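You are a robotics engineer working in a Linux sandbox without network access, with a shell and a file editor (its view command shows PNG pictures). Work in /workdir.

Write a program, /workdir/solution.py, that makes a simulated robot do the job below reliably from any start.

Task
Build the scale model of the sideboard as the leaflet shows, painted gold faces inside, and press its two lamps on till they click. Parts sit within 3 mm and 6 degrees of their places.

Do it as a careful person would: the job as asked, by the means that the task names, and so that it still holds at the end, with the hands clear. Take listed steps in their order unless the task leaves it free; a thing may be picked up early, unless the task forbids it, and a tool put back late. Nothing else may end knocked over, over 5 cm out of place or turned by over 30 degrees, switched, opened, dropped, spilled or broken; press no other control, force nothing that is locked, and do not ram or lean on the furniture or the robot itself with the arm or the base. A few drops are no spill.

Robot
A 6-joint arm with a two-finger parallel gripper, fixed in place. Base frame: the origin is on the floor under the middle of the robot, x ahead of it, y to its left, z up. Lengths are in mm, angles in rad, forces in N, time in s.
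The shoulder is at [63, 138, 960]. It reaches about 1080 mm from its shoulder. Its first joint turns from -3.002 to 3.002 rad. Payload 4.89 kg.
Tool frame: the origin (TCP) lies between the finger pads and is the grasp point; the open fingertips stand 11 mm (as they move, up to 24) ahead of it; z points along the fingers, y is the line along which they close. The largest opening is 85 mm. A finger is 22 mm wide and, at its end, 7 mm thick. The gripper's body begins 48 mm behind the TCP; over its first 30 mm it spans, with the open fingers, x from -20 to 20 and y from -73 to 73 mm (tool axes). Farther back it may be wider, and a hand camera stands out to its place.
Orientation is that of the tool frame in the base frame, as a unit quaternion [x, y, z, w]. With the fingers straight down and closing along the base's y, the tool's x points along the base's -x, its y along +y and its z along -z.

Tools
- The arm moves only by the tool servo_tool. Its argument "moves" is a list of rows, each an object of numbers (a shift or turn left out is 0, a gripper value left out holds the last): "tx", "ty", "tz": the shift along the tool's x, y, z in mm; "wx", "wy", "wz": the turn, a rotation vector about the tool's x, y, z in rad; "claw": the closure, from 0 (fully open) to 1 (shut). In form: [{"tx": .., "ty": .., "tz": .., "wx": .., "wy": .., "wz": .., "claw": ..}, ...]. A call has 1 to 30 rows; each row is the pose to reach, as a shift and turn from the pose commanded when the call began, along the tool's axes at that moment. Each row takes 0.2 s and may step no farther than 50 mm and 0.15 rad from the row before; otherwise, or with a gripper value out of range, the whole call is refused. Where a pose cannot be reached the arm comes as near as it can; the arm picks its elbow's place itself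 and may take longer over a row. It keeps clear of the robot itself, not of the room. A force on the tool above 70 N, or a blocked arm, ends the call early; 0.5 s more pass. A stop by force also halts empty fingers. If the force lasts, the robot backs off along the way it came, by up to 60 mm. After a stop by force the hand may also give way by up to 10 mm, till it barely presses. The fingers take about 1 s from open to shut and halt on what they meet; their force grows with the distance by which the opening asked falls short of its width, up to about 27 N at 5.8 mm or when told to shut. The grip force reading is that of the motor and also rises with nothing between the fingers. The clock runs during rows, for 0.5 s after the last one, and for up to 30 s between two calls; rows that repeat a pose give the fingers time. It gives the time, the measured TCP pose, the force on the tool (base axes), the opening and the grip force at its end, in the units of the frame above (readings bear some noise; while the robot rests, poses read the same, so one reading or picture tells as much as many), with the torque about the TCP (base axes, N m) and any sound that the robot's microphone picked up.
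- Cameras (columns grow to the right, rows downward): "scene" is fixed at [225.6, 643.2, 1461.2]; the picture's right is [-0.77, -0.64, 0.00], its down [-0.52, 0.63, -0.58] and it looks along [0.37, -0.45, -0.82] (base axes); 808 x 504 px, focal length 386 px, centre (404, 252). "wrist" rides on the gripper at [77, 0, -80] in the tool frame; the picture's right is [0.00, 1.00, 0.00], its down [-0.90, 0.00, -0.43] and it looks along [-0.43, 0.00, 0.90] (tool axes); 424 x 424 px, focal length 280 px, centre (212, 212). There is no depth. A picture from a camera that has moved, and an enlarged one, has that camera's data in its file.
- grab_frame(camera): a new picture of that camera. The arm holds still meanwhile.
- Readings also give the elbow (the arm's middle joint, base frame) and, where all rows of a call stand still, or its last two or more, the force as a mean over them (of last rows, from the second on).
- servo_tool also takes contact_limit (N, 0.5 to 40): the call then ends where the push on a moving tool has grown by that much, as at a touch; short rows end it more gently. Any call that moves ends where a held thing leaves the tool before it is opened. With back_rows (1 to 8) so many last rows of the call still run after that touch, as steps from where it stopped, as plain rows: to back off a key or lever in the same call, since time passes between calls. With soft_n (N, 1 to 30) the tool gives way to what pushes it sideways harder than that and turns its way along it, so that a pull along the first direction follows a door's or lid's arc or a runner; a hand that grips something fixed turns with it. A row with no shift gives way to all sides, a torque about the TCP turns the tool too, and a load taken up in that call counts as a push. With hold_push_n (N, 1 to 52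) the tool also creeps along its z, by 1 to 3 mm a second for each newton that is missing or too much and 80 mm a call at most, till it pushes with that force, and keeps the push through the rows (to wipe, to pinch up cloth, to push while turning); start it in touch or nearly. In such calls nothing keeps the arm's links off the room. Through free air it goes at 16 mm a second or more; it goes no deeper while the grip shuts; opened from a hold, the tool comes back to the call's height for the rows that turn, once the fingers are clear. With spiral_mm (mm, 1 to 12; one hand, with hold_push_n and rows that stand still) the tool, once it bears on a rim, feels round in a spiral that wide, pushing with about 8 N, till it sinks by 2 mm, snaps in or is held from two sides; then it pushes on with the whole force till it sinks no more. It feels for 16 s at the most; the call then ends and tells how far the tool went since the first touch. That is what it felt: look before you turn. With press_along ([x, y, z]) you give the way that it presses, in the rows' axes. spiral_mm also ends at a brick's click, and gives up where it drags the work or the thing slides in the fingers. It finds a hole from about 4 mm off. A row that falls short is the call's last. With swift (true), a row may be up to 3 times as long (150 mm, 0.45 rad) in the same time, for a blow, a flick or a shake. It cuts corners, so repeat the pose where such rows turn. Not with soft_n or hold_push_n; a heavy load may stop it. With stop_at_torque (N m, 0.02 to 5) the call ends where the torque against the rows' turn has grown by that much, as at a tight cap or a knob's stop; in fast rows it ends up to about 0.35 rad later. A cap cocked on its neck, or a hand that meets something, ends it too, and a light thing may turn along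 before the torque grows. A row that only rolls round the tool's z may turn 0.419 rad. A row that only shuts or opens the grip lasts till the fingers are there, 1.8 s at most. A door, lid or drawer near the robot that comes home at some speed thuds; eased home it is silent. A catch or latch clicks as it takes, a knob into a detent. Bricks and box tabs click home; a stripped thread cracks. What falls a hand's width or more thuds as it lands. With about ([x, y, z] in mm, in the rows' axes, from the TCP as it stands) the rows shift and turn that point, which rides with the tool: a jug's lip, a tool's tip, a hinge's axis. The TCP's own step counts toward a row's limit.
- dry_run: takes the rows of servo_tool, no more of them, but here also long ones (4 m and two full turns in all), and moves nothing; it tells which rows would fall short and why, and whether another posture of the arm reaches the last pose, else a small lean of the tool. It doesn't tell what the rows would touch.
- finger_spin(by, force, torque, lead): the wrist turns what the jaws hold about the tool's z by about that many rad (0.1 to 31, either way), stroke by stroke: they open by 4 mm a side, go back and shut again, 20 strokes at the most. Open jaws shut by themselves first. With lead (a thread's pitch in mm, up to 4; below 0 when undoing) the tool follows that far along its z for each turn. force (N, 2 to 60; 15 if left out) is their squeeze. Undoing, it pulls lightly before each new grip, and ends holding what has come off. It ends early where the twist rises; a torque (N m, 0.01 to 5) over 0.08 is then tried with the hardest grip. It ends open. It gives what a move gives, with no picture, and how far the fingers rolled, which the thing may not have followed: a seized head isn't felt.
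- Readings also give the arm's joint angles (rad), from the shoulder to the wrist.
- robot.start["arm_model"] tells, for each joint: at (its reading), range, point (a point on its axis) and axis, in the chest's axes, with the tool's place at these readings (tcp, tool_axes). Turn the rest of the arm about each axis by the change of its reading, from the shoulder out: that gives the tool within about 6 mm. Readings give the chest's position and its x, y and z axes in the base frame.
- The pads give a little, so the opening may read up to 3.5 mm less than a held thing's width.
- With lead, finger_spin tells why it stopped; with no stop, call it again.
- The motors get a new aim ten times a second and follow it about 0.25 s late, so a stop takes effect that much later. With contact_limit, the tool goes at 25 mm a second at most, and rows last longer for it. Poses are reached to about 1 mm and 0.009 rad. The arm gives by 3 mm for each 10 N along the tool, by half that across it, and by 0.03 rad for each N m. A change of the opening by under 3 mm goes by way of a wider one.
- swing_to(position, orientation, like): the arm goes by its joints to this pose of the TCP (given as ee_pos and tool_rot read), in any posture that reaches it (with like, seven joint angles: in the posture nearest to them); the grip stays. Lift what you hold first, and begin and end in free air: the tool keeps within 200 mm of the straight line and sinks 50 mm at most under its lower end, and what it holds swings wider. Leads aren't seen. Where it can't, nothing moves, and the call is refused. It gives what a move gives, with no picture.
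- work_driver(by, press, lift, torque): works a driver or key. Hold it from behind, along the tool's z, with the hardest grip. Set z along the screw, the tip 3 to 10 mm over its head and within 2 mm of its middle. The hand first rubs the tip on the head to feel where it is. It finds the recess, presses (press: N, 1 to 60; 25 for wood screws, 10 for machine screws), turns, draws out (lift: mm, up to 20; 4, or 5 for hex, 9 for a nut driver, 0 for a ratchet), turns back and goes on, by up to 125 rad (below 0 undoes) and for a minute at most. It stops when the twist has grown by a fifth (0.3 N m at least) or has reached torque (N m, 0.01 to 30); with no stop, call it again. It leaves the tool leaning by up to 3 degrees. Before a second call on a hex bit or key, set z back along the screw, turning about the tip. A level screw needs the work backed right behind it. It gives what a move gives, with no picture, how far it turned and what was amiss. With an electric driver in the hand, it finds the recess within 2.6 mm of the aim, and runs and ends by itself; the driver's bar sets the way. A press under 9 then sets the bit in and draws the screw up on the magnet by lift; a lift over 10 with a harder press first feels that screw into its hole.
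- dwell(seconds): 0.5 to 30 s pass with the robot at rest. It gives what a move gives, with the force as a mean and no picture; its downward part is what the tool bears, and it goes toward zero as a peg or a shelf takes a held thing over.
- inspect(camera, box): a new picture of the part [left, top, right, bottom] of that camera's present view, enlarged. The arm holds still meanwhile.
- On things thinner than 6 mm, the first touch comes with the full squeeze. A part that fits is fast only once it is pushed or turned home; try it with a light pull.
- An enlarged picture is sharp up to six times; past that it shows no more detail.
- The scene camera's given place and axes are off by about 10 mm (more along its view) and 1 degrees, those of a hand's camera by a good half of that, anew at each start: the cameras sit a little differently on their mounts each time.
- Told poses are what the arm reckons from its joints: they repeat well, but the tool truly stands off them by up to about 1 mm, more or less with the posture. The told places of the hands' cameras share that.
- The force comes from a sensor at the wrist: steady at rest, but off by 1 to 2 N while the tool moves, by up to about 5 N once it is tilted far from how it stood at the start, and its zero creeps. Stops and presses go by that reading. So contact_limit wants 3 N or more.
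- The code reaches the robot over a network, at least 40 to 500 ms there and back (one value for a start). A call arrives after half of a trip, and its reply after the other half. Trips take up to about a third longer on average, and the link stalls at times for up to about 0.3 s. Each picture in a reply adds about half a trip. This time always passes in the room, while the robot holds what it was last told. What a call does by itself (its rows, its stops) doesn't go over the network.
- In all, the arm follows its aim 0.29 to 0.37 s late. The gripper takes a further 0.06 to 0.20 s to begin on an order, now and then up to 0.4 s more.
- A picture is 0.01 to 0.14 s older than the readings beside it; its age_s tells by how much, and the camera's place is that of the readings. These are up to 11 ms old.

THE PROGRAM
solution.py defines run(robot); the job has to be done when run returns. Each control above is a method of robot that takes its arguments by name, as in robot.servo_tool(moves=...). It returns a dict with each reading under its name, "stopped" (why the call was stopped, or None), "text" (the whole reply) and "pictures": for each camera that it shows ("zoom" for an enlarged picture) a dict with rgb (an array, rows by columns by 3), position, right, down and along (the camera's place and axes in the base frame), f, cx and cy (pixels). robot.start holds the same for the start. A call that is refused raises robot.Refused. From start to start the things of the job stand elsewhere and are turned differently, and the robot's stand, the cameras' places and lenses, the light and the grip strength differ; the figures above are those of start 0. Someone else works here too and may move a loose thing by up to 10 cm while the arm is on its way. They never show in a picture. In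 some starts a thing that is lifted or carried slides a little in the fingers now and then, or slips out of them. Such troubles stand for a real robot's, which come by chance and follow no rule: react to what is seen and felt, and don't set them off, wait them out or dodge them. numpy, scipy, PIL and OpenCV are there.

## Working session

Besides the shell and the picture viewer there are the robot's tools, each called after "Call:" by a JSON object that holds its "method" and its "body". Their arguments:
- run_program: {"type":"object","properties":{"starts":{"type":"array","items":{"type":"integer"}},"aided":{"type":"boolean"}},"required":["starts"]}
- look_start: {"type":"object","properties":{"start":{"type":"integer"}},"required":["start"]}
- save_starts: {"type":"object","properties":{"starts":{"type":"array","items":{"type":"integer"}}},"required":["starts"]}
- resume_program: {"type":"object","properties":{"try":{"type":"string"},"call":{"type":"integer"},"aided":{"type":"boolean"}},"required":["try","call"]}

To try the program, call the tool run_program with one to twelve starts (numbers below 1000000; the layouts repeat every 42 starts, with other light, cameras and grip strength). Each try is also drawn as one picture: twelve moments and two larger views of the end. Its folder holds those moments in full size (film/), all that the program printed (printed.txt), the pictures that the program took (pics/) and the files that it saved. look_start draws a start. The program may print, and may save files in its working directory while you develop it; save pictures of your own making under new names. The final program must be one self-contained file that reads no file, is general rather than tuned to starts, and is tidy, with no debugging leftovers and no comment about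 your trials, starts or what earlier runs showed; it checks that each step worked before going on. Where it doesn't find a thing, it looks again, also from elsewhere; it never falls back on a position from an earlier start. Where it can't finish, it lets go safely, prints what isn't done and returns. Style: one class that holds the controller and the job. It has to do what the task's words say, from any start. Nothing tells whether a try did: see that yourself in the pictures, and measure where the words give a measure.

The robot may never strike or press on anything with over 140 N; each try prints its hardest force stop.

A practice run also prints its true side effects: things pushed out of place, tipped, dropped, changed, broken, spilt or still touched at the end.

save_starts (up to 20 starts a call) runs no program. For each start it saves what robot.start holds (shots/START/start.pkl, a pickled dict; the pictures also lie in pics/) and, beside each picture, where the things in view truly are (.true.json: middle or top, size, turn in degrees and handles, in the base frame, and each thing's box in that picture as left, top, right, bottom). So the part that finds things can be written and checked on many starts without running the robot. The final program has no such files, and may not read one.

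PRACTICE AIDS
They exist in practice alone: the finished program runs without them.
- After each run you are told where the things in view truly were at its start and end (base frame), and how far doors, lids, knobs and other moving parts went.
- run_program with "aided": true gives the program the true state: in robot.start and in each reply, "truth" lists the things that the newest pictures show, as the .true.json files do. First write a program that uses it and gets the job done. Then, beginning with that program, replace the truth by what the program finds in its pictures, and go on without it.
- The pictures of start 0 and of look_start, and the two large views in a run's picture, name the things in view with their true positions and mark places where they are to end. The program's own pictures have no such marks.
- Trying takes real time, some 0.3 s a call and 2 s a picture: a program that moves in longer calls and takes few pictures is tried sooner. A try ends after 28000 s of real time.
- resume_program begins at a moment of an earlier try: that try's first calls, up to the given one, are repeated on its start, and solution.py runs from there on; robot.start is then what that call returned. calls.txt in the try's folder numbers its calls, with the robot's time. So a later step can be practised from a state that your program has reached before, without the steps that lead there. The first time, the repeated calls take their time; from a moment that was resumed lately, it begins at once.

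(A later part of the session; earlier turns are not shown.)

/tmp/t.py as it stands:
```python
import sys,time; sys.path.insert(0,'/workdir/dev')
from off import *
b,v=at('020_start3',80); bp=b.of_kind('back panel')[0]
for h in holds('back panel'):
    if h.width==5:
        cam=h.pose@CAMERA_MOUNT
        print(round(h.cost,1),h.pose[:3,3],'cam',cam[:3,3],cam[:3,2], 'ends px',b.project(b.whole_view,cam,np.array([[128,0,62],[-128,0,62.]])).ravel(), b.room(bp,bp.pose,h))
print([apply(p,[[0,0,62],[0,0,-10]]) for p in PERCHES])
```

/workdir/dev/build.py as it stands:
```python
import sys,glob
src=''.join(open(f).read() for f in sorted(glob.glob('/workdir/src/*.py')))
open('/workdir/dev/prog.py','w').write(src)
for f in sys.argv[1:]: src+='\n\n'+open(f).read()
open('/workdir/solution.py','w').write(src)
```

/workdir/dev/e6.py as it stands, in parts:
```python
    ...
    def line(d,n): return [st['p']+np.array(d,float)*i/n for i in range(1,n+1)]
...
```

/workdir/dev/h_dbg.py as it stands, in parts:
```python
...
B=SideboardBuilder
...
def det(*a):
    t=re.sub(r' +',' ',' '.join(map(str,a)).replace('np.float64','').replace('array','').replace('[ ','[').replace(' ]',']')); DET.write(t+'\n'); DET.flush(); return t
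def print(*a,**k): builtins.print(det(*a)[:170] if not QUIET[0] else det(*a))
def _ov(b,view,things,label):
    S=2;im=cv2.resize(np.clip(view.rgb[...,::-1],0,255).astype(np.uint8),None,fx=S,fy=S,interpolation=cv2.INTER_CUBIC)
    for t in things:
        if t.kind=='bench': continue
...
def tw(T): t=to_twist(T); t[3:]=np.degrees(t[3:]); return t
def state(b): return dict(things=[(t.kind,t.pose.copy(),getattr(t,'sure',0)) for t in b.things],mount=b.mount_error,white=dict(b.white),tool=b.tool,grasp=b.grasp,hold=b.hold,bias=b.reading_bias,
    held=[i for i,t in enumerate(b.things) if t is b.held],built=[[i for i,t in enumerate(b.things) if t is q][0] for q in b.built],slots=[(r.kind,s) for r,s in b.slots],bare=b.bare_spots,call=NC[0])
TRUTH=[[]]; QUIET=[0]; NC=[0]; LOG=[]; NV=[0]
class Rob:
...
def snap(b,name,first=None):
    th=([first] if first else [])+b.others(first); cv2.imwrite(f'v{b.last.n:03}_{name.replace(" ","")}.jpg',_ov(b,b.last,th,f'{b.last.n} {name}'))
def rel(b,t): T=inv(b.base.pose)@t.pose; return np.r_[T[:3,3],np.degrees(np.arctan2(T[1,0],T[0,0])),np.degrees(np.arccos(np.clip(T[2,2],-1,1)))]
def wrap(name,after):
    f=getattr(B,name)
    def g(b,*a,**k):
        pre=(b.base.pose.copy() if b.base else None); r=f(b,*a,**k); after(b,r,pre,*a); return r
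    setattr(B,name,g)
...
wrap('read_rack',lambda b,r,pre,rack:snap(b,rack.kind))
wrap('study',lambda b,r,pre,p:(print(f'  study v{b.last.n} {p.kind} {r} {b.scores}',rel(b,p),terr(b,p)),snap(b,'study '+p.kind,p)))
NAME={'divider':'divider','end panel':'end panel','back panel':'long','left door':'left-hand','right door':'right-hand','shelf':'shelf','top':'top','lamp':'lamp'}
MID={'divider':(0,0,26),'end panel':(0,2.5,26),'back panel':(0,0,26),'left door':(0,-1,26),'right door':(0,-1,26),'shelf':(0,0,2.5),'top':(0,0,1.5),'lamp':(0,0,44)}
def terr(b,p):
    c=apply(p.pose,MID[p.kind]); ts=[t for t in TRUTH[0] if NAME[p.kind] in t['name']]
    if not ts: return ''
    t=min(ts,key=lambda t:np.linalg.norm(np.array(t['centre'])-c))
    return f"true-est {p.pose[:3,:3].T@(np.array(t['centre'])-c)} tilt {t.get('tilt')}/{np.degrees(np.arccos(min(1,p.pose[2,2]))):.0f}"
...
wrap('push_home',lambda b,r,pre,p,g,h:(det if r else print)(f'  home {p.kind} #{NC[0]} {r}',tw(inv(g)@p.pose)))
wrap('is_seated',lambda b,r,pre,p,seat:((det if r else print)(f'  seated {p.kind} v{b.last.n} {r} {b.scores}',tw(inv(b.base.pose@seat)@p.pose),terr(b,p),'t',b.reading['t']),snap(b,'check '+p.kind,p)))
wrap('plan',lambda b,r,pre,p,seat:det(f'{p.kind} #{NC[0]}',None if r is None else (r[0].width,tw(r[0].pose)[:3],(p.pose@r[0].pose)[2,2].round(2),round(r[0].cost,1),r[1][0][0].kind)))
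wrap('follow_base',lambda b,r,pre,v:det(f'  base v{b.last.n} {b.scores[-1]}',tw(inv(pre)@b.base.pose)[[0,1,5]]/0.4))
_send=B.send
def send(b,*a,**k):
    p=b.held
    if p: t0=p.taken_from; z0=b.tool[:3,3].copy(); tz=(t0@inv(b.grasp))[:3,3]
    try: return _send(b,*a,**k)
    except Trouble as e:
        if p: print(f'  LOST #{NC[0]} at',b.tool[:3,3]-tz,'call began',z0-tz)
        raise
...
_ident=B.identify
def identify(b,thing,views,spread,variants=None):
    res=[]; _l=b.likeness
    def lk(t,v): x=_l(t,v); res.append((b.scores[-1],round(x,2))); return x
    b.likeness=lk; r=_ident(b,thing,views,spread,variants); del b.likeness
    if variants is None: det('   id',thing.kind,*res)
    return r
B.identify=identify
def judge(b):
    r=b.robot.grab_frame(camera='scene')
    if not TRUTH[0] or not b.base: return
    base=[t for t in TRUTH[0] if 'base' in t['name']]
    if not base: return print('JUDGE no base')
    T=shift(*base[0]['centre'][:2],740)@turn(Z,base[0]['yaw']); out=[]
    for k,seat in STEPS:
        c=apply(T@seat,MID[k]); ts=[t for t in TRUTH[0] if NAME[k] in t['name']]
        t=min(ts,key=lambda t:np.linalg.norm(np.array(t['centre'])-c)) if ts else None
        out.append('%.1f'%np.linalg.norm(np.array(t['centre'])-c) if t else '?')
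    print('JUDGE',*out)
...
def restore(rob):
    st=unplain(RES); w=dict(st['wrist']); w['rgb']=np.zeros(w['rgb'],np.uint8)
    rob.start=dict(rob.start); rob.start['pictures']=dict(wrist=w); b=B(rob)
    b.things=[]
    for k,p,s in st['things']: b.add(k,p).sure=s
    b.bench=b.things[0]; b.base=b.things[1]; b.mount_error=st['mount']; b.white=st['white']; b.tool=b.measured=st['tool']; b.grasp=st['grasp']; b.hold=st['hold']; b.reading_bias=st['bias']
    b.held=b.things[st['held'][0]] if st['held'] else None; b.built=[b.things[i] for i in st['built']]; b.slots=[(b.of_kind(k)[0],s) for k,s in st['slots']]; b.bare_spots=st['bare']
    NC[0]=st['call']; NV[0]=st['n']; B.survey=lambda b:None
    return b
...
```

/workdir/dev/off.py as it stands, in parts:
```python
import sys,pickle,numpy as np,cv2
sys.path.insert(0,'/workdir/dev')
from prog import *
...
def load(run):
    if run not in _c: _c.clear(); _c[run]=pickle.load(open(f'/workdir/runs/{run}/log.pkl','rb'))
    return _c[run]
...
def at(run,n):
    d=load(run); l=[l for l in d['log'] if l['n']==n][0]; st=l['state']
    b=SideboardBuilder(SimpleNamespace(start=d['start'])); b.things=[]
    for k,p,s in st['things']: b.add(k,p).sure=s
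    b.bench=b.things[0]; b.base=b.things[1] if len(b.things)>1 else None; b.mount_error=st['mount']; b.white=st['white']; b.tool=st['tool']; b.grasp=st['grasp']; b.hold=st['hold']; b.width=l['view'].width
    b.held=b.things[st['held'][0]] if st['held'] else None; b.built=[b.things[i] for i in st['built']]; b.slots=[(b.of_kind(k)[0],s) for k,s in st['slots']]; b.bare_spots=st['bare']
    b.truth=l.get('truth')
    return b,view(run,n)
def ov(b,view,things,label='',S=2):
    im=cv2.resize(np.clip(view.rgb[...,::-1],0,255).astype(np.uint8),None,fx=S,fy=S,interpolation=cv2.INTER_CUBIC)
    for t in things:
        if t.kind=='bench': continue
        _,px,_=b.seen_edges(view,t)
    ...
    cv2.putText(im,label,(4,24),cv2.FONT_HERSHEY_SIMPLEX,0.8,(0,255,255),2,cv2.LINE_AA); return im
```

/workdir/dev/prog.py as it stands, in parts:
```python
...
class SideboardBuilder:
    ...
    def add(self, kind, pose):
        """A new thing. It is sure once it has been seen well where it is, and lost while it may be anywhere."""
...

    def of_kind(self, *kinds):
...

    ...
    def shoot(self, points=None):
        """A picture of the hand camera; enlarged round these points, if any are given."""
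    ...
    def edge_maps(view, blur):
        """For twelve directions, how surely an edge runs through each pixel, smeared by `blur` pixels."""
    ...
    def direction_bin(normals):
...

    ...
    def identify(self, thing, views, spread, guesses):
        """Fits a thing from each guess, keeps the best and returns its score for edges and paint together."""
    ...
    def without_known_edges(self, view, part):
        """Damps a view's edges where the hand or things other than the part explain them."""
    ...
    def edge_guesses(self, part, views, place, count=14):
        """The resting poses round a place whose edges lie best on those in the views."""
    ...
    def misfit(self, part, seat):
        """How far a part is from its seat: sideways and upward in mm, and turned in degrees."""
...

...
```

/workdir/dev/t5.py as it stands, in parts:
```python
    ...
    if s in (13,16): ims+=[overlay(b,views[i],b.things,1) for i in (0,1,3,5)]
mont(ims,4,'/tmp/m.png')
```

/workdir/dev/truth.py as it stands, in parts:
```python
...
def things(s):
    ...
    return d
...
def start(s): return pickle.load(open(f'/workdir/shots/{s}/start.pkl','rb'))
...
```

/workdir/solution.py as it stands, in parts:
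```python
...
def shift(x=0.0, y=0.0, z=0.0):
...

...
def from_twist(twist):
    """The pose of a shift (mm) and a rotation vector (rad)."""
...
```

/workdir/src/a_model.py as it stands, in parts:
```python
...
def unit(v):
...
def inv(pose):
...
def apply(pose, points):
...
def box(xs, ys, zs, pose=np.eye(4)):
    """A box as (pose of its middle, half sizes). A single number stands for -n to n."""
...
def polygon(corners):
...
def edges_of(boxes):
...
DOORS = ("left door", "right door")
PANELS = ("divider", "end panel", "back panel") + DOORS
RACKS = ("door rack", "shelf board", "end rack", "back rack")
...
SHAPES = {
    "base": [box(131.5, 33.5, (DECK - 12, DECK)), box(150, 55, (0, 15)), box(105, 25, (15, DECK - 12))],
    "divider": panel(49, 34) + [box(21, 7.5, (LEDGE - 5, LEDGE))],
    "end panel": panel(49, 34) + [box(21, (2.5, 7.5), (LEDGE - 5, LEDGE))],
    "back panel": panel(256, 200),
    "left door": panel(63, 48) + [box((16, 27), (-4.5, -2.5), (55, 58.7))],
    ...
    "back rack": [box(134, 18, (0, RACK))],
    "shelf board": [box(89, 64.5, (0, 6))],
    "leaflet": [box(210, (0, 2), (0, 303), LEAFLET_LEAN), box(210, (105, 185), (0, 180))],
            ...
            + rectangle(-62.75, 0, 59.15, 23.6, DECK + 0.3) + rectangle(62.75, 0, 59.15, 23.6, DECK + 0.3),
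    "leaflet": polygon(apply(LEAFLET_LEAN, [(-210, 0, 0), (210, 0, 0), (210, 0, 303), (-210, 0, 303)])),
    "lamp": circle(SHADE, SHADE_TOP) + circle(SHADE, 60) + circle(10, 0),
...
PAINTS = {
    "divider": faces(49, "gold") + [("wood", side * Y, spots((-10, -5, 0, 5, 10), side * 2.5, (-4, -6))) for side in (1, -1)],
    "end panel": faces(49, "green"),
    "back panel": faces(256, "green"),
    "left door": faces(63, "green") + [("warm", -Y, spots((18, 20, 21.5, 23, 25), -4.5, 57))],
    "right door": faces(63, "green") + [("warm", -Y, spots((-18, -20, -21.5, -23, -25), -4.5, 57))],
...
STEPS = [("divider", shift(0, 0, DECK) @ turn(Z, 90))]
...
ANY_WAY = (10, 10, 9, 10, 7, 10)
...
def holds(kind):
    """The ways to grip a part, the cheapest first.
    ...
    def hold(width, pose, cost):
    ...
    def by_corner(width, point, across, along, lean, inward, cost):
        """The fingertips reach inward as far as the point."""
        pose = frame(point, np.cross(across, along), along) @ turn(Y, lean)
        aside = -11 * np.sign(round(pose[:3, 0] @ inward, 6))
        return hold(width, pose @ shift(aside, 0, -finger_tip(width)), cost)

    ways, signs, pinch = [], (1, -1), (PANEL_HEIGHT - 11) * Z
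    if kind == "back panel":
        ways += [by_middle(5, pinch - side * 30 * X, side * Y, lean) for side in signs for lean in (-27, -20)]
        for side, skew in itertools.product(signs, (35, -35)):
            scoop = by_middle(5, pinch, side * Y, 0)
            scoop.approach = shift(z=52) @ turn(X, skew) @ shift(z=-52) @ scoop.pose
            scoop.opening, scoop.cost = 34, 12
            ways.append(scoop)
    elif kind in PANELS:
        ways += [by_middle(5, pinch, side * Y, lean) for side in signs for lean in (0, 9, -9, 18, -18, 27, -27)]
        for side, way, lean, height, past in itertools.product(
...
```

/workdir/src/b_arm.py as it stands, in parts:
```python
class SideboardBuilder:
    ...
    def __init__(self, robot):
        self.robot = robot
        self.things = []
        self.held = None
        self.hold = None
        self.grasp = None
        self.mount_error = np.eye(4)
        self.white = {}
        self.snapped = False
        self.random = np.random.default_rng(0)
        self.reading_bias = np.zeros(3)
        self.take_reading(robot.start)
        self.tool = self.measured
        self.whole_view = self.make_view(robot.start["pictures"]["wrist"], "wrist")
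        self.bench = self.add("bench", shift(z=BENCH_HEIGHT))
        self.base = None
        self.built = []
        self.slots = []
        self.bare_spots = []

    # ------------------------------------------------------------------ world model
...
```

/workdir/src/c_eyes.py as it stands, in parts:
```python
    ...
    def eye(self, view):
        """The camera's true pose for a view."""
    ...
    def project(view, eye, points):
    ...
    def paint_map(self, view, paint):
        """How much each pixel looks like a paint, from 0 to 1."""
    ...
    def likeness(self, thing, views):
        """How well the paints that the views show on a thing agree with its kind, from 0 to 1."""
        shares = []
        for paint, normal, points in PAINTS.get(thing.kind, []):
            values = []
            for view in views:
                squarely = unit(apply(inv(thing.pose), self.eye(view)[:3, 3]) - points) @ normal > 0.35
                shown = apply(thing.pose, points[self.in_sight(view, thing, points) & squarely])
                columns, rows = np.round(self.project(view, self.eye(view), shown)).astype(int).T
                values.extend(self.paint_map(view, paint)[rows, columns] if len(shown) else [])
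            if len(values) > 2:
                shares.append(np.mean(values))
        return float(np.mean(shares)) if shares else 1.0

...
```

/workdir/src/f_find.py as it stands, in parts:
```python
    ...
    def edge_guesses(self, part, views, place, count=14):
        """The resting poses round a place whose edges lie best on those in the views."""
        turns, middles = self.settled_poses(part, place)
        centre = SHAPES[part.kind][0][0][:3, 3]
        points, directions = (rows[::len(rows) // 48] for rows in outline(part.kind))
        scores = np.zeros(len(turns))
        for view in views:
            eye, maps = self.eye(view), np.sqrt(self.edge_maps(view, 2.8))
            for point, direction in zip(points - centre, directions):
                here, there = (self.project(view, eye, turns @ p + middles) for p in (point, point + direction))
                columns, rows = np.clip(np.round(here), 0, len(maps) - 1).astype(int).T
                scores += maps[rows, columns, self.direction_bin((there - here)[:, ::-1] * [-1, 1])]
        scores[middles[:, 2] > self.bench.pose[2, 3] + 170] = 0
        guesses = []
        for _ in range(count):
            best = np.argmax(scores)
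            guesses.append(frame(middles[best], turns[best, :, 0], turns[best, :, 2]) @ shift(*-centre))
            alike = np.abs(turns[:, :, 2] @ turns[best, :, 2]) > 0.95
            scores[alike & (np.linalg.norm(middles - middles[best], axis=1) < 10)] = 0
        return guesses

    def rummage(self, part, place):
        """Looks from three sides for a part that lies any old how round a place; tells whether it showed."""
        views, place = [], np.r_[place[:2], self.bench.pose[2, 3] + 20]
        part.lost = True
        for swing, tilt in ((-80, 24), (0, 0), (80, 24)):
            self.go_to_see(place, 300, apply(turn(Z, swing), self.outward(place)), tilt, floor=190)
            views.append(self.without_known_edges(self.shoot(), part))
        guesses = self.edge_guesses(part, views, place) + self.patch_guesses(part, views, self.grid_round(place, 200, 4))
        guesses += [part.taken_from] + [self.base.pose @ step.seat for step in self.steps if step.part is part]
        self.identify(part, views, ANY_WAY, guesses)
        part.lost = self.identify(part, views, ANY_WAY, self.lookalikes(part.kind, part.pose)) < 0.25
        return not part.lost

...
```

```bash
cd /workdir && python3 - <<'E'
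p='src/b_arm.py'; s=open(p).read()
s=s.replace("        self.snapped = False\n","        self.clicks = 0\n")
s=s.replace("        self.built = []\n","        self.built = []\n        self.steps = [SimpleNamespace(kind=kind, seat=seat, part=None, done=False, tries=0, failures=0, presses=0,\n                                      clicks=0) for kind, seat in STEPS]\n")
open(p,'w').write(s)
E
grep -n "class Trouble\|^def holds\|SPARE_WIDTH" src/*.py; python3 dev/build.py; python3 /tmp/t.py
```

```text
src/a_model.py:242:def holds(kind):
src/a_model.py:293:class Trouble(Exception):
2.5 [-34.6   0.   63.6] cam [-134.1    0.   112. ] [ 0.7  0.  -0.7] ends px [211.5 398.4 211.5 -11.1] 35.0
2.5 [34.6  0.  63.6] cam [134.1   0.  112. ] [-0.7  0.  -0.7] ends px [211.5 -11.1 211.5 398.4] 35.0
3.4 [-36.1   0.   62.9] cam [-140.8    0.    98.8] [ 0.8  0.  -0.6] ends px [211.5 371.3 211.5  27.3] 35.0
3.4 [36.1  0.  62.9] cam [140.8   0.   98.8] [-0.8  0.  -0.6] ends px [211.5  27.3 211.5 371.3] 35.0
12 [ 0.   0.  64.4] cam [-77.    0.  143.9] [ 0.4  0.  -0.9] ends px [ 211.5  470.2  211.5 -226.2] -inf
12 [ 0.   0.  64.4] cam [-77.    0.  143.9] [ 0.4  0.  -0.9] ends px [ 211.5  470.2  211.5 -226.2] -inf
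12 [ 0.   0.  64.4] cam [ 77.    0.  143.9] [-0.4  0.  -0.9] ends px [ 211.5 -226.2  211.5  470.2] -inf
12 [ 0.   0.  64.4] cam [ 77.    0.  143.9] [-0.4  0.  -0.9] ends px [ 211.5 -226.2  211.5  470.2] -inf
[array([[  0. , -46. , 116.5],
       [  0. ,  26. , 116.5]]), array([[  0. , -46. , 116.5],
       [  0. ,  26. , 116.5]])]
```

```bash
cd /workdir && sed -i 's/for side in signs for lean in (-27, -20)\]/for side in signs for lean in (27, 20)]/' src/a_model.py && python3 - <<'E'
p='dev/h_dbg.py'; s=open(p).read()
s=s.replace("things=[(t.kind,t.pose.copy(),getattr(t,'sure',0)) for t in b.things],","things=[(t.kind,t.pose.copy(),getattr(t,'sure',0)) for t in b.things],lost=[t.lost for t in b.things],steps=[([i for i,t in enumerate(b.things) if t is s.part],s.done) for s in b.steps],hold_i=[i for i,h in enumerate(holds(b.held.kind)) if h is b.hold] if b.held else [],")
s=s.replace("grasp=b.grasp,hold=b.hold,","grasp=b.grasp,")
s=s.replace("b.hold=st['hold']; ","")
s=s.replace("    NC[0]=st['call'];","""    for t,l in zip(b.things,st['lost']): t.lost=l
    for q,(i,d) in zip(b.steps,st['steps']): q.part=b.things[i[0]] if i else None; q.done=d
    if b.held: b.hold=holds(b.held.kind)[st['hold_i'][0]]
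    NC[0]=st['call'];""")
a=s.index("wrap('is_seated'"); b=s.index("wrap('plan'")
s=s[:a]+"""wrap('check',lambda b,r,pre,q:((det if r else print)(f'  seated {q.kind} v{b.last.n} {r} {b.scores}',np.array(b.misfit(q.part,q.seat)),terr(b,q.part),'t',b.reading['t']),snap(b,'check '+q.kind,q.part)))
wrap('rummage',lambda b,r,pre,p,pl:(det(f'  rummage v{b.last.n} {p.kind} {r} {b.best:.2f}',rel(b,p),terr(b,p)),snap(b,'rum '+p.kind,p)))
for _n in ('drag','press','set_down','find_model'): wrap(_n,lambda b,r,pre,*a,_n=_n:print(f'  {_n} #{NC[0]}'))
"""+s[b:]
s=s.replace("wrap('study',lambda b,r,pre,p:(print(f'  study v{b.last.n} {p.kind} {r} {b.scores}'","wrap('study',lambda b,r,pre,p:((det if r and b.base and not LOSS[0] else print)(f'  study v{b.last.n} {p.kind} {r} {b.best:.2f}'")
s=s.replace("TRUTH=[[]];","LOSS=[0]; TRUTH=[[]];")
s=s.replace("if p: print(f'  LOST #{NC[0]} at',b.tool[:3,3]-tz,'call began',z0-tz)","if p: print(f'  LOST #{NC[0]} {p.kind} w{b.hold.width} at',rel(b,p)[:3].round()); LOSS[0]=1")
s=s.replace("def print(*a,**k): builtins.print(det(*a)[:170] if not QUIET[0] else det(*a))","""def print(*a,**k):
    t=det(*a)
    if 'slipped out' not in t: builtins.print(t[:150].replace('; trying again',''))
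    if 'study' in t and 'True' in t: LOSS[0]=0""")
a=s.index("def identify(b,"); b=s.index("B.identify=identify")
s=s[:a]+"""def identify(b,thing,views,spread,guesses):
    res=[]; _l=b.likeness
    def lk(t,v): x=_l(t,v); res.append((b.scores[-1],round(x,2))); return x
    b.likeness=lk; r=b.best=_ident(b,thing,views,spread,guesses); del b.likeness
    if len(res)<5 and thing.kind in MID: det('   id',thing.kind,*res)
    return r
"""+s[b:]
s=s.replace("'lamp':(0,0,44)","'lamp':(0,0,44.5)")
s=s.replace("wrap('plan',lambda b,r,pre,p,seat:","wrap('plan',lambda b,r,pre,p,seat,*a:")
s=s.replace("tw(inv(pre)@b.base.pose)[[0,1,5]]/0.4","tw(inv(pre)@b.base.pose)[[0,1,5]]")
s=s.replace("    r=b.robot.grab_frame(camera='scene')\n    if not TRUTH[0] or not b.base: return\n","    if not b.base: return\n    b.shoot()\n    if not TRUTH[0]: return\n")
open(p,'w').write(s)
p='dev/off.py'; s=open(p).read()
s=s.replace("b.hold=st['hold']; ","b.hold=st.get('hold'); ")
s=s.replace("    b.truth=l.get('truth')\n","""    for t,q in zip(b.things,st.get('lost',[])): t.lost=q
    for q,(i,dn) in zip(b.steps,st.get('steps',[])): q.part=b.things[i[0]] if i else None; q.done=dn
    if st.get('hold_i'): b.hold=holds(b.held.kind)[st['hold_i'][0]]
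    b.truth=l.get('truth')
""")
open(p,'w').write(s)
E
cat > dev/h_drop.py <<'E'
# dev only: lets parts fall on purpose, to exercise the recovery
DROP_P={'divider':0.3,'end panel':0.5,'shelf':0.5,'back panel':0.0,'left door':0.4,'right door':0.4,'top':0.5,'lamp':0.6}
exec(open('/workdir/dev/drop_cfg.py').read()) if False else None
_rng=[None]; _due=[None]; _done=set()
_take=B.take
def take(b,part,hold):
    if _rng[0] is None: _rng[0]=np.random.default_rng(int(abs(b.mount_error[0,3])*1e6)+SEED)
    _due[0]=None
    _take(b,part,hold)
    if id(part) not in _done and _rng[0].random()<DROP_P[part.kind]:
        _done.add(id(part)); _due[0]=int(_rng[0].integers(1,22))
B.take=take
_ph=B.push_home
def push_home(b,*a): _due[0]=None; return _ph(b,*a)
B.push_home=push_home
_ga=Rob.__getattr__
_bb=[None]
def ga(s,n):
    g=_ga(s,n)
    if n!='servo_tool': return g
    def h(moves,**k):
        if _due[0] is not None:
            if _due[0]<len(moves):
                i=_due[0]; _due[0]=None; w=s.last_w
                moves=[dict(m) for m in moves[:i+3]]
                for m in moves[i:]: m['claw']=max(0.0,1-(w+9)/85.3)
                g(moves=moves,**k); det('  (injected)')
                r=g(moves=[dict(claw=1.0)]); r['stopped']='the held thing left the tool'; return r
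            _due[0]-=len(moves)
        r=g(moves=moves,**k); s.last_w=r['width']; return r
    return h
Rob.__getattr__=ga
SEED=0
E
sed -i '/^exec(open/d' dev/h_drop.py
python3 dev/build.py dev/h_dbg.py dev/h_drop.py && python3 -c "
import ast;ast.parse(open('/workdir/solution.py').read())" && python3 -m pyflakes dev/prog.py 2>&1 | head; cat > /tmp/t.py <<'E'
import sys,time; sys.path.insert(0,'/workdir/dev')
from off import *
ims=[]
for run,ns,kind,idx,place in (('020_start3',(60,),'shelf',0,(115,0)),('020_start3',(111,),'back panel',0,(0,30)),('020_start1',(32,),'end panel',0,(160,50)),('020_start2',(56,),'shelf',0,(80,0))):
    d=load(run); ns0=[l['n'] for l in d['log'] if l['view'].f<300 and l['n']>=ns[0]-2][:1]
    b,v=at(run,ns0[0]); print(run,ns0)
    part=[t for t in b.of_kind(kind) if not t.sure][0]; part.lost=True
    P=apply(b.base.pose,[*place,20]); t=time.time()
    views=[b.without_known_edges(v,part)]
    g=b.edge_guesses(part,views,P); t1=time.time()
    s=b.identify(part,views,ANY_WAY,g); print(s,t1-t,time.time()-t1,tw(inv(b.base.pose)@part.pose))
    ims.append(ov(b,v,[part],run,S=1))
cv2.imwrite('/tmp/m.png',np.hstack(ims))
E
python3 /tmp/t.py
```

```text
python3.13: No module named pyflakes
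020_start3 [60]
0.8291935041983175 1.8845043182373047 0.845649242401123 [ 186.2  -84.6   10.3 -142.2   97.6    8. ]
020_start3 [111]
0.7115691665212734 1.8197247982025146 0.8514893054962158 [ -12.  -119.6   10.5  -20.4    2.5    0.6]
020_start1 [31]
0.6488100091661633 1.8148882389068604 0.8621957302093506 [307.7  -8.5  15.7  47.2  -6.4 -76.5]
020_start2 [58]
0.686884008602254 1.877004861831665 0.867790699005127 [  61.1    3.    74.6   -0.1 -161.3   -1.9]
```

View /tmp/m.png

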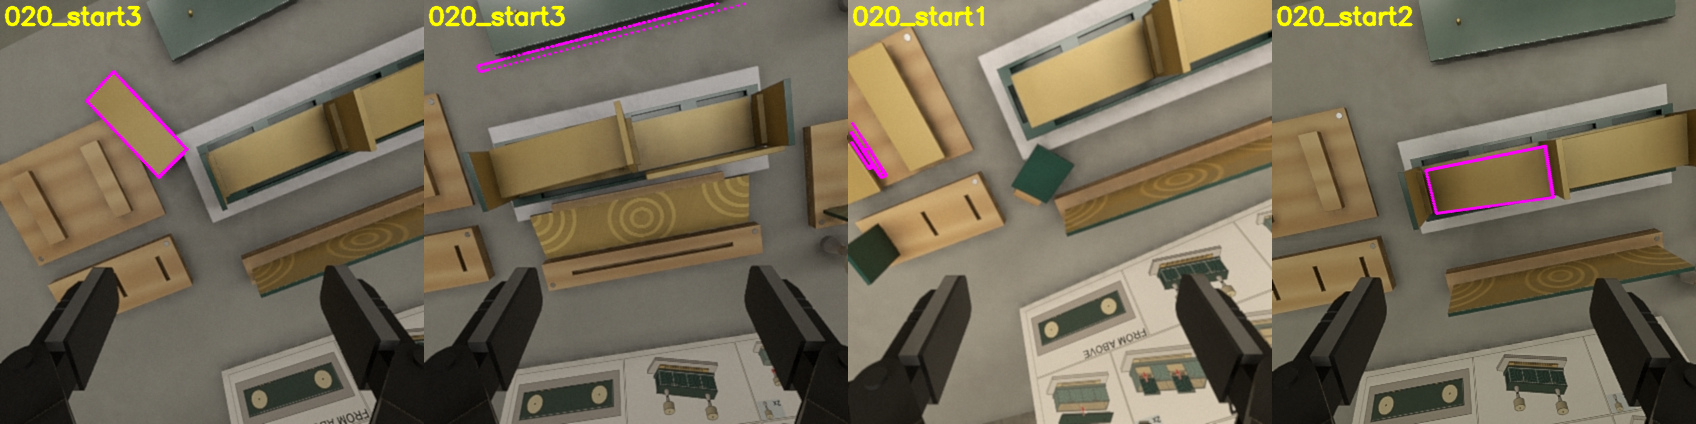

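```bash
cd /workdir && python3 - <<'E'
p='src/f_find.py'; s=open(p).read()
a=s.index("        scores = np.zeros(len(turns))\n"); b=s.index("        scores[middles[:, 2] >")
s=s[:a]+'''        edges, paints = np.zeros((2, len(turns)))
        for view in views:
            def pixels_of(point):
                return self.project(view, self.eye(view), turns @ (point - centre) + middles)

            def index_of(pixels):
                return tuple(np.clip(np.round(pixels), 0, len(view.rgb) - 1).astype(int).T[::-1])

            maps, toward = np.sqrt(self.edge_maps(view, 2.8)), unit(self.eye(view)[:3, 3] - middles)
            for point, direction in zip(points, directions):
                here = pixels_of(point)
                edges += maps[(*index_of(here), self.direction_bin((pixels_of(point + direction) - here)[:, ::-1] * [-1, 1]))]
            for paint, normal, spots in PAINTS[part.kind]:
                picture, facing = self.paint_map(view, paint), np.clip(2 * (turns @ normal * toward).sum(1), 0, 1)
                paints += facing * sum(picture[index_of(pixels_of(spot))] for spot in spots[::3])
        scores = edges * (0.6 + 0.4 * paints / max(paints.max(), 1))
'''+s[b:]
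s=s.replace("((-80, 24), (0, 0), (80, 24))","((-65, 24), (0, -12), (65, 24))")
open(p,'w').write(s)
p='src/c_eyes.py'; s=open(p).read()
s=s.replace("return float(np.mean(shares)) if shares else 1.0","return float(np.mean(shares)) if shares else 0.3")
open(p,'w').write(s)
E
python3 dev/build.py; python3 /tmp/t.py; cat > /tmp/t2.py <<'E'
import sys,time; sys.path.insert(0,'/workdir/dev')
from off import *
b,v=at('020_start3',60); board=b.of_kind('shelf board')[0]
xs,ys=np.meshgrid(np.arange(-100,100,0.25),np.arange(75,-75,-0.25))
P=apply(board.pose,np.dstack([xs,ys,xs*0+15]).reshape(-1,3)).reshape(*xs.shape,3)
px=b.project(v,b.eye(v),P).astype(np.float32); im=cv2.remap(v.rgb,px[...,0],px[...,1],cv2.INTER_CUBIC)[...,::-1].clip(0,255).astype(np.uint8).copy()
for x in range(-100,100,10): cv2.line(im,((x+100)*4,0),((x+100)*4,12 if x%50 else 30),(0,0,255))
for y in range(-70,75,10): cv2.line(im,(0,(75-y)*4),(12 if y%50 else 30,(75-y)*4),(0,0,255))
m=cv2.imread('/tmp/m.png'); m=cv2.resize(m,None,fx=0.7,fy=0.7); im=cv2.copyMakeBorder(im,0,0,0,m.shape[1]-im.shape[1],0)
cv2.imwrite('/tmp/m.png',np.vstack([m,im]))
E
python3 /tmp/t2.py
```

```text
020_start3 [60]
0.8301486754347243 1.7803254127502441 0.8234822750091553 [186.3 -83.9   4.9   8.    5.2 -68.8]
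020_start3 [111]
0.5430411176321851 1.8452680110931396 0.8625943660736084 [   6.1   43.4   19.2   -3.3 -137.2 -114.2]
020_start1 [31]
0.7249737810784889 1.7982261180877686 0.8200738430023193 [162.3  98.    2.5 -48.2 -83.8 105.8]
020_start2 [58]
0.6785633084367636 1.7708117961883545 0.8584275245666504 [ 59.8   3.   71.9  31.8  -3.5 177. ]
```

View /tmp/m.png

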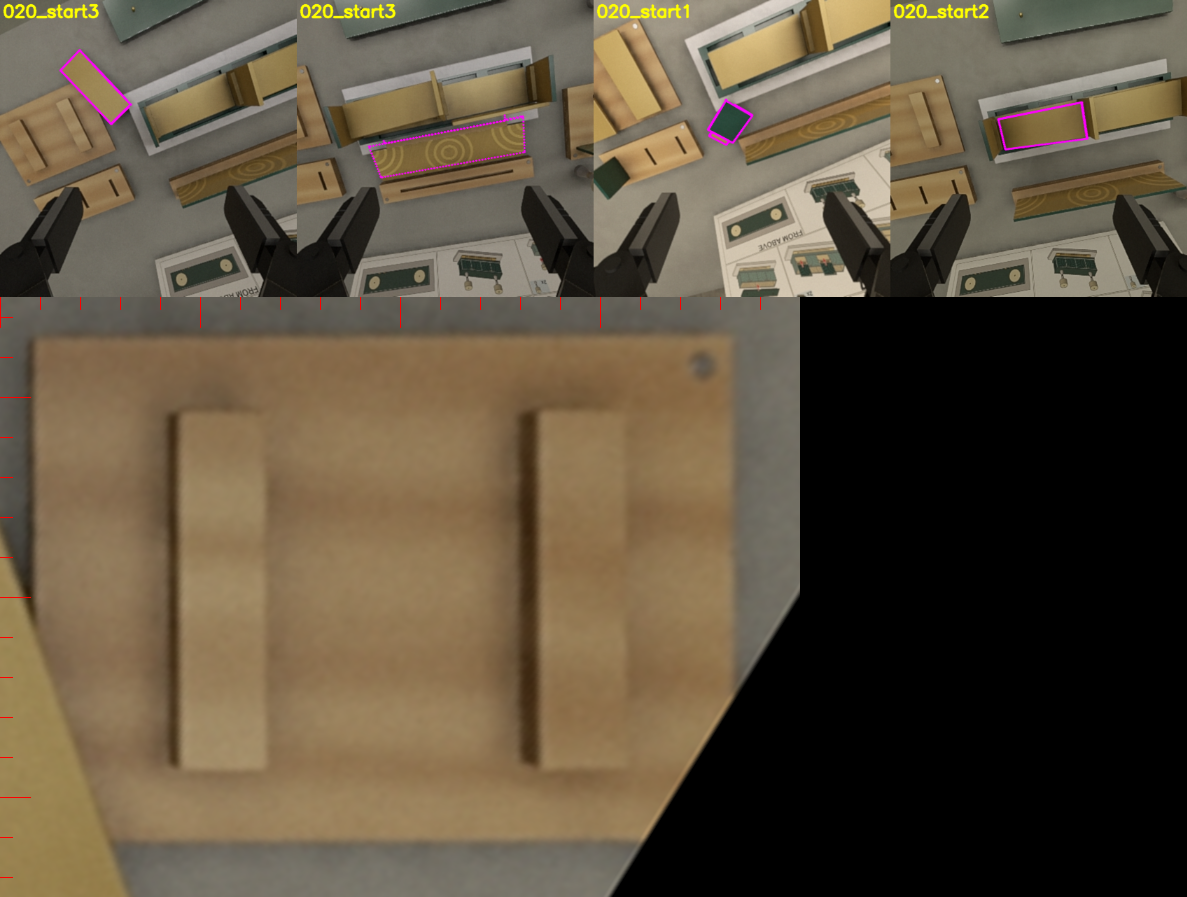

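```bash
cd /workdir && python3 - <<'E'
p='src/a_model.py'; s=open(p).read()
s=s.replace('''"shelf board": [box(89, 64.5, (0, 6))],''','''"shelf board": [box(89, 64.5, (0, 6)), box((-56, -34), 45, (6, 15)), box((34, 56), 45, (6, 15))],''')
s=s.replace('''    "leaflet": polygon(''','''    "shelf board": edges_of(SHAPES["shelf board"][:1]),
    "leaflet": polygon(''')
open(p,'w').write(s)
E
python3 dev/build.py dev/h_dbg.py dev/h_drop.py
```

```text
(no output)
```

Call:
{"method": "run_program", "body": {"starts": [7,8,9,10], "aided": true}}

```text
start 7: the program ran to its end; ended at 50 s after 20 calls; force stops 0; side effects: none; picture: runs/021_start7/film.png
truly, at the start (base frame, mm): model end panel middle [719.0, 384.0, 782.0], turned 45.0 degrees; model end panel middle [808.0, 295.0, 782.0], turned -135.0 degrees; model divider middle [757.0, 445.0, 747.0], turned 57.0 degrees; model shelf middle [640.0, 278.0, 757.0], turned 44.0 degrees; model shelf middle [708.0, 224.0, 757.0], turned 50.0 degrees; long model panel middle [590.0, 576.0, 782.0], turned -45.0 degrees; left-hand model door middle [328.0, 696.0, 782.0], turned -45.0 degrees; left-hand model door middle [339.0, 798.0, 782.0], turned -45.0 degrees; right-hand model door middle [257.0, 767.0, 782.0], turned -45.0 degrees; right-hand model door middle [406.0, 731.0, 782.0], turned -45.0 degrees; model top middle [431.0, 363.0, 751.0], turned -55.0 degrees; model lamp middle [266.0, 539.0, 784.0], turned -5.0 degrees; model lamp middle [162.0, 698.0, 784.0], turned -166.0 degrees; model base middle [499.0, 484.0, 766.0], turned -45.0 degrees
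truly, at the end (base frame, mm): model end panel middle [719.0, 384.0, 782.0], turned 45.0 degrees; model end panel middle [808.0, 295.0, 782.0], turned -135.0 degrees; model divider middle [757.0, 445.0, 747.0], turned 57.0 degrees; model shelf middle [640.0, 278.0, 757.0], turned 44.0 degrees; model shelf middle [708.0, 224.0, 757.0], turned 50.0 degrees; long model panel middle [590.0, 576.0, 782.0], turned -45.0 degrees; left-hand model door middle [328.0, 696.0, 782.0], turned -45.0 degrees; left-hand model door middle [339.0, 798.0, 782.0], turned -45.0 degrees; right-hand model door middle [257.0, 767.0, 782.0], turned -45.0 degrees; right-hand model door middle [406.0, 731.0, 782.0], turned -45.0 degrees; model top middle [431.0, 363.0, 751.0], turned -55.0 degrees; model lamp middle [266.0, 539.0, 784.0], turned -5.0 degrees; model lamp middle [162.0, 698.0, 784.0], turned -166.0 degrees
Stopped: the base is not to be seen. Not done: divider, end panel, end panel, shelf, shelf, back panel, left door, left door, right door, right door, 
t 50.1 cpu 7 calls 20 pics 8

start 8: the program ran to its end; ended at 56 s after 20 calls; force stops 0; side effects: none; picture: runs/021_start8/film.png
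truly, at the start (base frame, mm): model end panel middle [719.0, 384.0, 782.0], turned 45.0 degrees; model end panel middle [808.0, 295.0, 782.0], turned -135.0 degrees; model divider middle [823.0, 227.0, 747.0], turned -95.0 degrees; model shelf middle [643.0, 283.0, 757.0], turned 45.0 degrees; model shelf middle [707.0, 219.0, 757.0], turned 45.0 degrees; long model panel middle [590.0, 576.0, 782.0], turned -45.0 degrees; left-hand model door middle [328.0, 696.0, 782.0], turned -45.0 degrees; left-hand model door middle [339.0, 798.0, 782.0], turned -45.0 degrees; right-hand model door middle [257.0, 767.0, 782.0], turned -45.0 degrees; right-hand model door middle [406.0, 731.0, 782.0], turned -45.0 degrees; model top middle [360.0, 436.0, 751.0], turned -56.0 degrees; model lamp middle [515.0, 868.0, 784.0], turned -11.0 degrees; model lamp middle [159.0, 643.0, 784.0], turned 18.0 degrees
truly, at the end (base frame, mm): model end panel middle [719.0, 384.0, 782.0], turned 45.0 degrees; model end panel middle [808.0, 295.0, 782.0], turned -135.0 degrees; model divider middle [823.0, 227.0, 747.0], turned -95.0 degrees; model shelf middle [643.0, 283.0, 757.0], turned 45.0 degrees; model shelf middle [707.0, 219.0, 757.0], turned 45.0 degrees; long model panel middle [590.0, 576.0, 782.0], turned -45.0 degrees; left-hand model door middle [328.0, 696.0, 782.0], turned -45.0 degrees; left-hand model door middle [339.0, 798.0, 782.0], turned -45.0 degrees; right-hand model door middle [257.0, 767.0, 782.0], turned -45.0 degrees; model top middle [360.0, 436.0, 751.0], turned -56.0 degrees; model lamp middle [159.0, 643.0, 784.0], turned 18.0 degrees
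Stopped: the base is not to be seen. Not done: divider, end panel, end panel, shelf, shelf, back panel, left door, left door, right door, right door, 
t 55.2 cpu 7 calls 20 pics 8

start 9: the program ran to its end; ended at 51 s after 20 calls; force stops 0; side effects: none; picture: runs/021_start9/film.png
truly, at the start (base frame, mm): model end panel middle [826.0, 136.0, 782.0], turned 45.0 degrees; model end panel middle [914.0, 48.0, 782.0], turned -135.0 degrees; model divider middle [688.0, -47.0, 747.0], turned -100.0 degrees; model shelf middle [750.0, 35.0, 757.0], turned 45.0 degrees; model shelf middle [813.0, -28.0, 757.0], turned 45.0 degrees; long model panel middle [697.0, 329.0, 782.0], turned -45.0 degrees; left-hand model door middle [434.0, 448.0, 782.0], turned -45.0 degrees; left-hand model door middle [445.0, 551.0, 782.0], turned -45.0 degrees; right-hand model door middle [363.0, 519.0, 782.0], turned -45.0 degrees; right-hand model door middle [512.0, 484.0, 782.0], turned -45.0 degrees; model top middle [507.0, 157.0, 751.0], turned -50.0 degrees; model lamp middle [313.0, 400.0, 784.0], turned -173.0 degrees; model lamp middle [635.0, 650.0, 784.0], turned 114.0 degrees; model base middle [605.0, 237.0, 766.0], turned -45.0 degrees
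truly, at the end (base frame, mm): model end panel middle [826.0, 136.0, 782.0], turned 45.0 degrees; model end panel middle [914.0, 48.0, 782.0], turned -135.0 degrees; model divider middle [688.0, -47.0, 747.0], turned -100.0 degrees; model shelf middle [750.0, 35.0, 757.0], turned 45.0 degrees; model shelf middle [813.0, -28.0, 757.0], turned 45.0 degrees; long model panel middle [697.0, 329.0, 782.0], turned -45.0 degrees; left-hand model door middle [434.0, 448.0, 782.0], turned -45.0 degrees; left-hand model door middle [445.0, 551.0, 782.0], turned -45.0 degrees; right-hand model door middle [363.0, 519.0, 782.0], turned -45.0 degrees; right-hand model door middle [512.0, 484.0, 782.0], turned -45.0 degrees; model top middle [507.0, 157.0, 751.0], turned -50.0 degrees; model lamp middle [313.0, 400.0, 784.0], turned -173.0 degrees; model lamp middle [635.0, 650.0, 784.0], turned 114.0 degrees
Stopped: the base is not to be seen. Not done: divider, end panel, end panel, shelf, shelf, back panel, left door, left door, right door, right door, 
t 50.9 cpu 7 calls 20 pics 8

start 10: the program ran to its end; ended at 51 s after 20 calls; force stops 0; side effects: none; picture: runs/021_start10/film.png
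truly, at the start (base frame, mm): model end panel middle [790.0, 384.0, 782.0], turned 45.0 degrees; model end panel middle [879.0, 295.0, 782.0], turned -135.0 degrees; model divider middle [872.0, 409.0, 747.0], turned 124.0 degrees; model shelf middle [714.0, 283.0, 757.0], turned 45.0 degrees; model shelf middle [777.0, 225.0, 757.0], turned 50.0 degrees; long model panel middle [661.0, 576.0, 782.0], turned -45.0 degrees; left-hand model door middle [399.0, 696.0, 782.0], turned -45.0 degrees; left-hand model door middle [409.0, 798.0, 782.0], turned -45.0 degrees; right-hand model door middle [328.0, 767.0, 782.0], turned -45.0 degrees; right-hand model door middle [477.0, 731.0, 782.0], turned -45.0 degrees; model top middle [493.0, 357.0, 751.0], turned 145.0 degrees; model lamp middle [233.0, 593.0, 784.0], turned -108.0 degrees; model lamp middle [375.0, 501.0, 784.0], turned -42.0 degrees; model base middle [569.0, 484.0, 766.0], turned -45.0 degrees
truly, at the end (base frame, mm): model end panel middle [790.0, 384.0, 782.0], turned 45.0 degrees; model end panel middle [879.0, 295.0, 782.0], turned -135.0 degrees; model divider middle [872.0, 409.0, 747.0], turned 124.0 degrees; model shelf middle [714.0, 283.0, 757.0], turned 45.0 degrees; model shelf middle [777.0, 225.0, 757.0], turned 50.0 degrees; long model panel middle [661.0, 576.0, 782.0], turned -45.0 degrees; left-hand model door middle [399.0, 696.0, 782.0], turned -45.0 degrees; left-hand model door middle [409.0, 798.0, 782.0], turned -45.0 degrees; right-hand model door middle [328.0, 767.0, 782.0], turned -45.0 degrees; right-hand model door middle [477.0, 731.0, 782.0], turned -45.0 degrees; model top middle [493.0, 357.0, 751.0], turned 145.0 degrees; model lamp middle [233.0, 593.0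, 784.0], turned -108.0 degrees; model lamp middle [375.0, 501.0, 784.0], turned -42.0 degrees
Stopped: the base is not to be seen. Not done: divider, end panel, end panel, shelf, shelf, back panel, left door, left door, right door, right door, 
t 50.5 cpu 7 calls 20 pics 8
```

```bash
cd /workdir && python3 - <<'E'
p='src/c_eyes.py'; s=open(p).read()
s=s.replace("return float(np.mean(shares)) if shares else 0.3","return float(np.mean(shares)) if shares else 0.3 if thing.kind in PAINTS else 1.0")
open(p,'w').write(s)
E
cat > dev/replay.py <<'E'
# smoke test: runs solution.py against the logged pictures of a run (moves are taken as done)
import sys,pickle,os,numpy as np
from scipy.spatial.transform import Rotation
run=sys.argv[1]; limit=int(sys.argv[2]); d=pickle.load(open(f'/workdir/runs/{run}/log.pkl','rb'))
os.makedirs('/tmp/rep',exist_ok=True); os.chdir('/tmp/rep'); sys.path.insert(0,'/workdir')
import solution as S
class Done(Exception): pass
class R:
    class Refused(Exception): pass
    def __init__(s):
        s.start=d['start']; s.i=0; s.T=S.shift(*s.start['ee_pos']); s.T[:3,:3]=Rotation.from_quat(s.start['tool_rot']).as_matrix(); s.w=85.3; s.truth=[]
    def rd(s,**k): return dict(ee_pos=s.T[:3,3].tolist(),tool_rot=Rotation.from_matrix(s.T[:3,:3]).as_quat().tolist(),width=s.w,stopped=None,text='',t=0,truth=s.truth,**k)
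    def servo_tool(s,moves,**k):
        assert 1<=len(moves)<=30,len(moves)
        m=moves[-1]; s.T=s.T@S.from_twist(np.array([m.get(n,0) for n in ('tx','ty','tz','wx','wy','wz')]))
        if 'claw' in m: s.w=85.3*(1-m['claw']) if m['claw']<1 else d['log'][min(s.i,len(d['log'])-1)]['view'].width
        return s.rd()
    def pic(s,name):
        if s.i>=min(limit,len(d['log'])): os._exit(0) if not sys.stdout.flush() else 0
        l=d['log'][s.i]; s.i+=1; v=l['view']; s.T=v.told@S.inv(S.CAMERA_MOUNT); s.truth=l['truth']
        return s.rd(pictures={name:dict(rgb=v.rgb,position=v.told[:3,3],right=v.told[:3,0],along=v.told[:3,2],f=v.f,cx=v.centre[0]+.5,cy=v.centre[1]+.5)})
    def grab_frame(s,camera): return s.pic('wrist')
    def inspect(s,camera,box): return s.pic('zoom')
S.run(R())
E
python3 dev/build.py dev/h_dbg.py; time python3 dev/replay.py 020_start5 28; cat /tmp/rep/detail.txt | cut -c1-150
```

```text
 id left door (0.82, 0.98) (0.86, 0.0)
 id right door (0.77, 0.48) (0.86, 0.0)
 id left door (0.74, 0.48) (0.8, 0.01)
 id right door (0.79, 0.98) (0.8, 0.01)
 id left door (0.81, 1.0) (0.85, 0.0)
 id right door (0.78, 0.5) (0.85, 0.0)
 id left door (0.77, 0.49) (0.84, 0.0)
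 id right door (0.8, 0.99) (0.84, 0.0)
 id end panel (0.7, 0.95) (0.64, 0.0)
 id end panel (0.18, 0.0) (0.18, 0.01)
 id end panel (0.65, 0.0) (0.74, 0.86)
 id back panel (0.87, 0.0) (0.87, 0.99)
 id shelf (0.84, 1.0) (0.77, 1.0) (0.12, 0.53)
 id shelf (0.77, 1.0) (0.12, 0.53) (0.36, 0.74)
 id top (0.64, 0.98) (0.43, 0.88) (0.46, 0.87)
 id lamp (0.83, 0.5) (0.84, 0.86)
 id lamp (0.83, 0.5)
mount [2.9 -0. 6.6 0.8 -0.3 -0.1] base [534.4 377.8 740.1] 184
 leaflet [95.4 210.4 0.9 -8.9 0.4] False
 left door [-270. 30. 16.1 -0.1 0.1] True
 right door [-369.6 29.7 16.2 -0. 0.1] True
 left door [-335.1 110.1 16.2 -0.3 0.1] True
 right door [-240.3 109.8 16.1 0.4 0.] True
 end panel [229.7 84.9 15.9 89.4 0.1] True
 end panel [350.4 85. 15.8 -89.4 0.2] True
 back panel [ 0.3 130.7 15.4 -180. 0.1] True
 shelf [335.4 -39.7 13.6 -90. 0.2] True
 shelf [244.5 -40.3 14.5 -90.1 0.4] True
 top [ 34.8 -141.1 8.8 5. 0.1] True
 lamp [-293.2 -46.5 0.6 89.9 0.2] True
 lamp [-418.7 161. 0.3 90.1 0.3] True
 divider [433.1 12.2 2.2 -116.4 88.] False
 id divider (0.75, 1.0) (0.57, 0.62)
 study v18 divider True 0.75 [432. 11.3 7.3 -116.5 88.2] true-est [0.2 -0.3 1.2] tilt 88/88
divider #41 ((49.0), ([0. , 18.9, 26.4]), (-0.86), 5.5, 'base')
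 pre v19 0.65 [432. 11.3 7.3 -116.4 88.2]
 pre v20 0.52 [432. 11.1 7.3 -116.3 88.2]
 grasp v21 #49 0.49 [-0.4 0.3 0.2] true-est [0.1 -0.3 1.7] tilt 87/88
 grasp v22 #52 0.58 [0.3 1. 3.6] true-est [0.3 -0.2 0.4] tilt 1/4
 base v23 0.78 [0.3 -0.1 0.]
 grasp v24 #55 0.62 [0.2 1.2 3.6] true-est [0.2 0.1 -0.1] tilt 3/0
 grasp v25 #57 0.60 [0.1 1.2 3.5] true-est [0.1 -0.1 0.1] tilt 2/0
 grasp v26 #59 0.61 [0.1 1.3 3.5] true-est [0.2 0.4 0.6] tilt 2/0
 home divider #60 True [-0.9 -0.6 -0.8 -0.1 -0.1 -0.2]
 base v27 0.9 [-0.1 0. 0.]
 seated divider v27 True [0.9, 0.75] [0.2 -0.6 1.5] true-est [0.1 0.6 0.5] tilt 0/1 t 0
end panel #65 (5, ([0. , 0. , 64.4]), (-1.0), 0.0, 'base')
 pre v28 0.73 [229.6 84.5 15.9 89.6 0.1]
real	0m22.121s
user	0m22.003s
sys	0m0.308s
```

```bash
cd /workdir && python3 dev/build.py dev/h_dbg.py dev/h_drop.py
```

```text
(no output)
```

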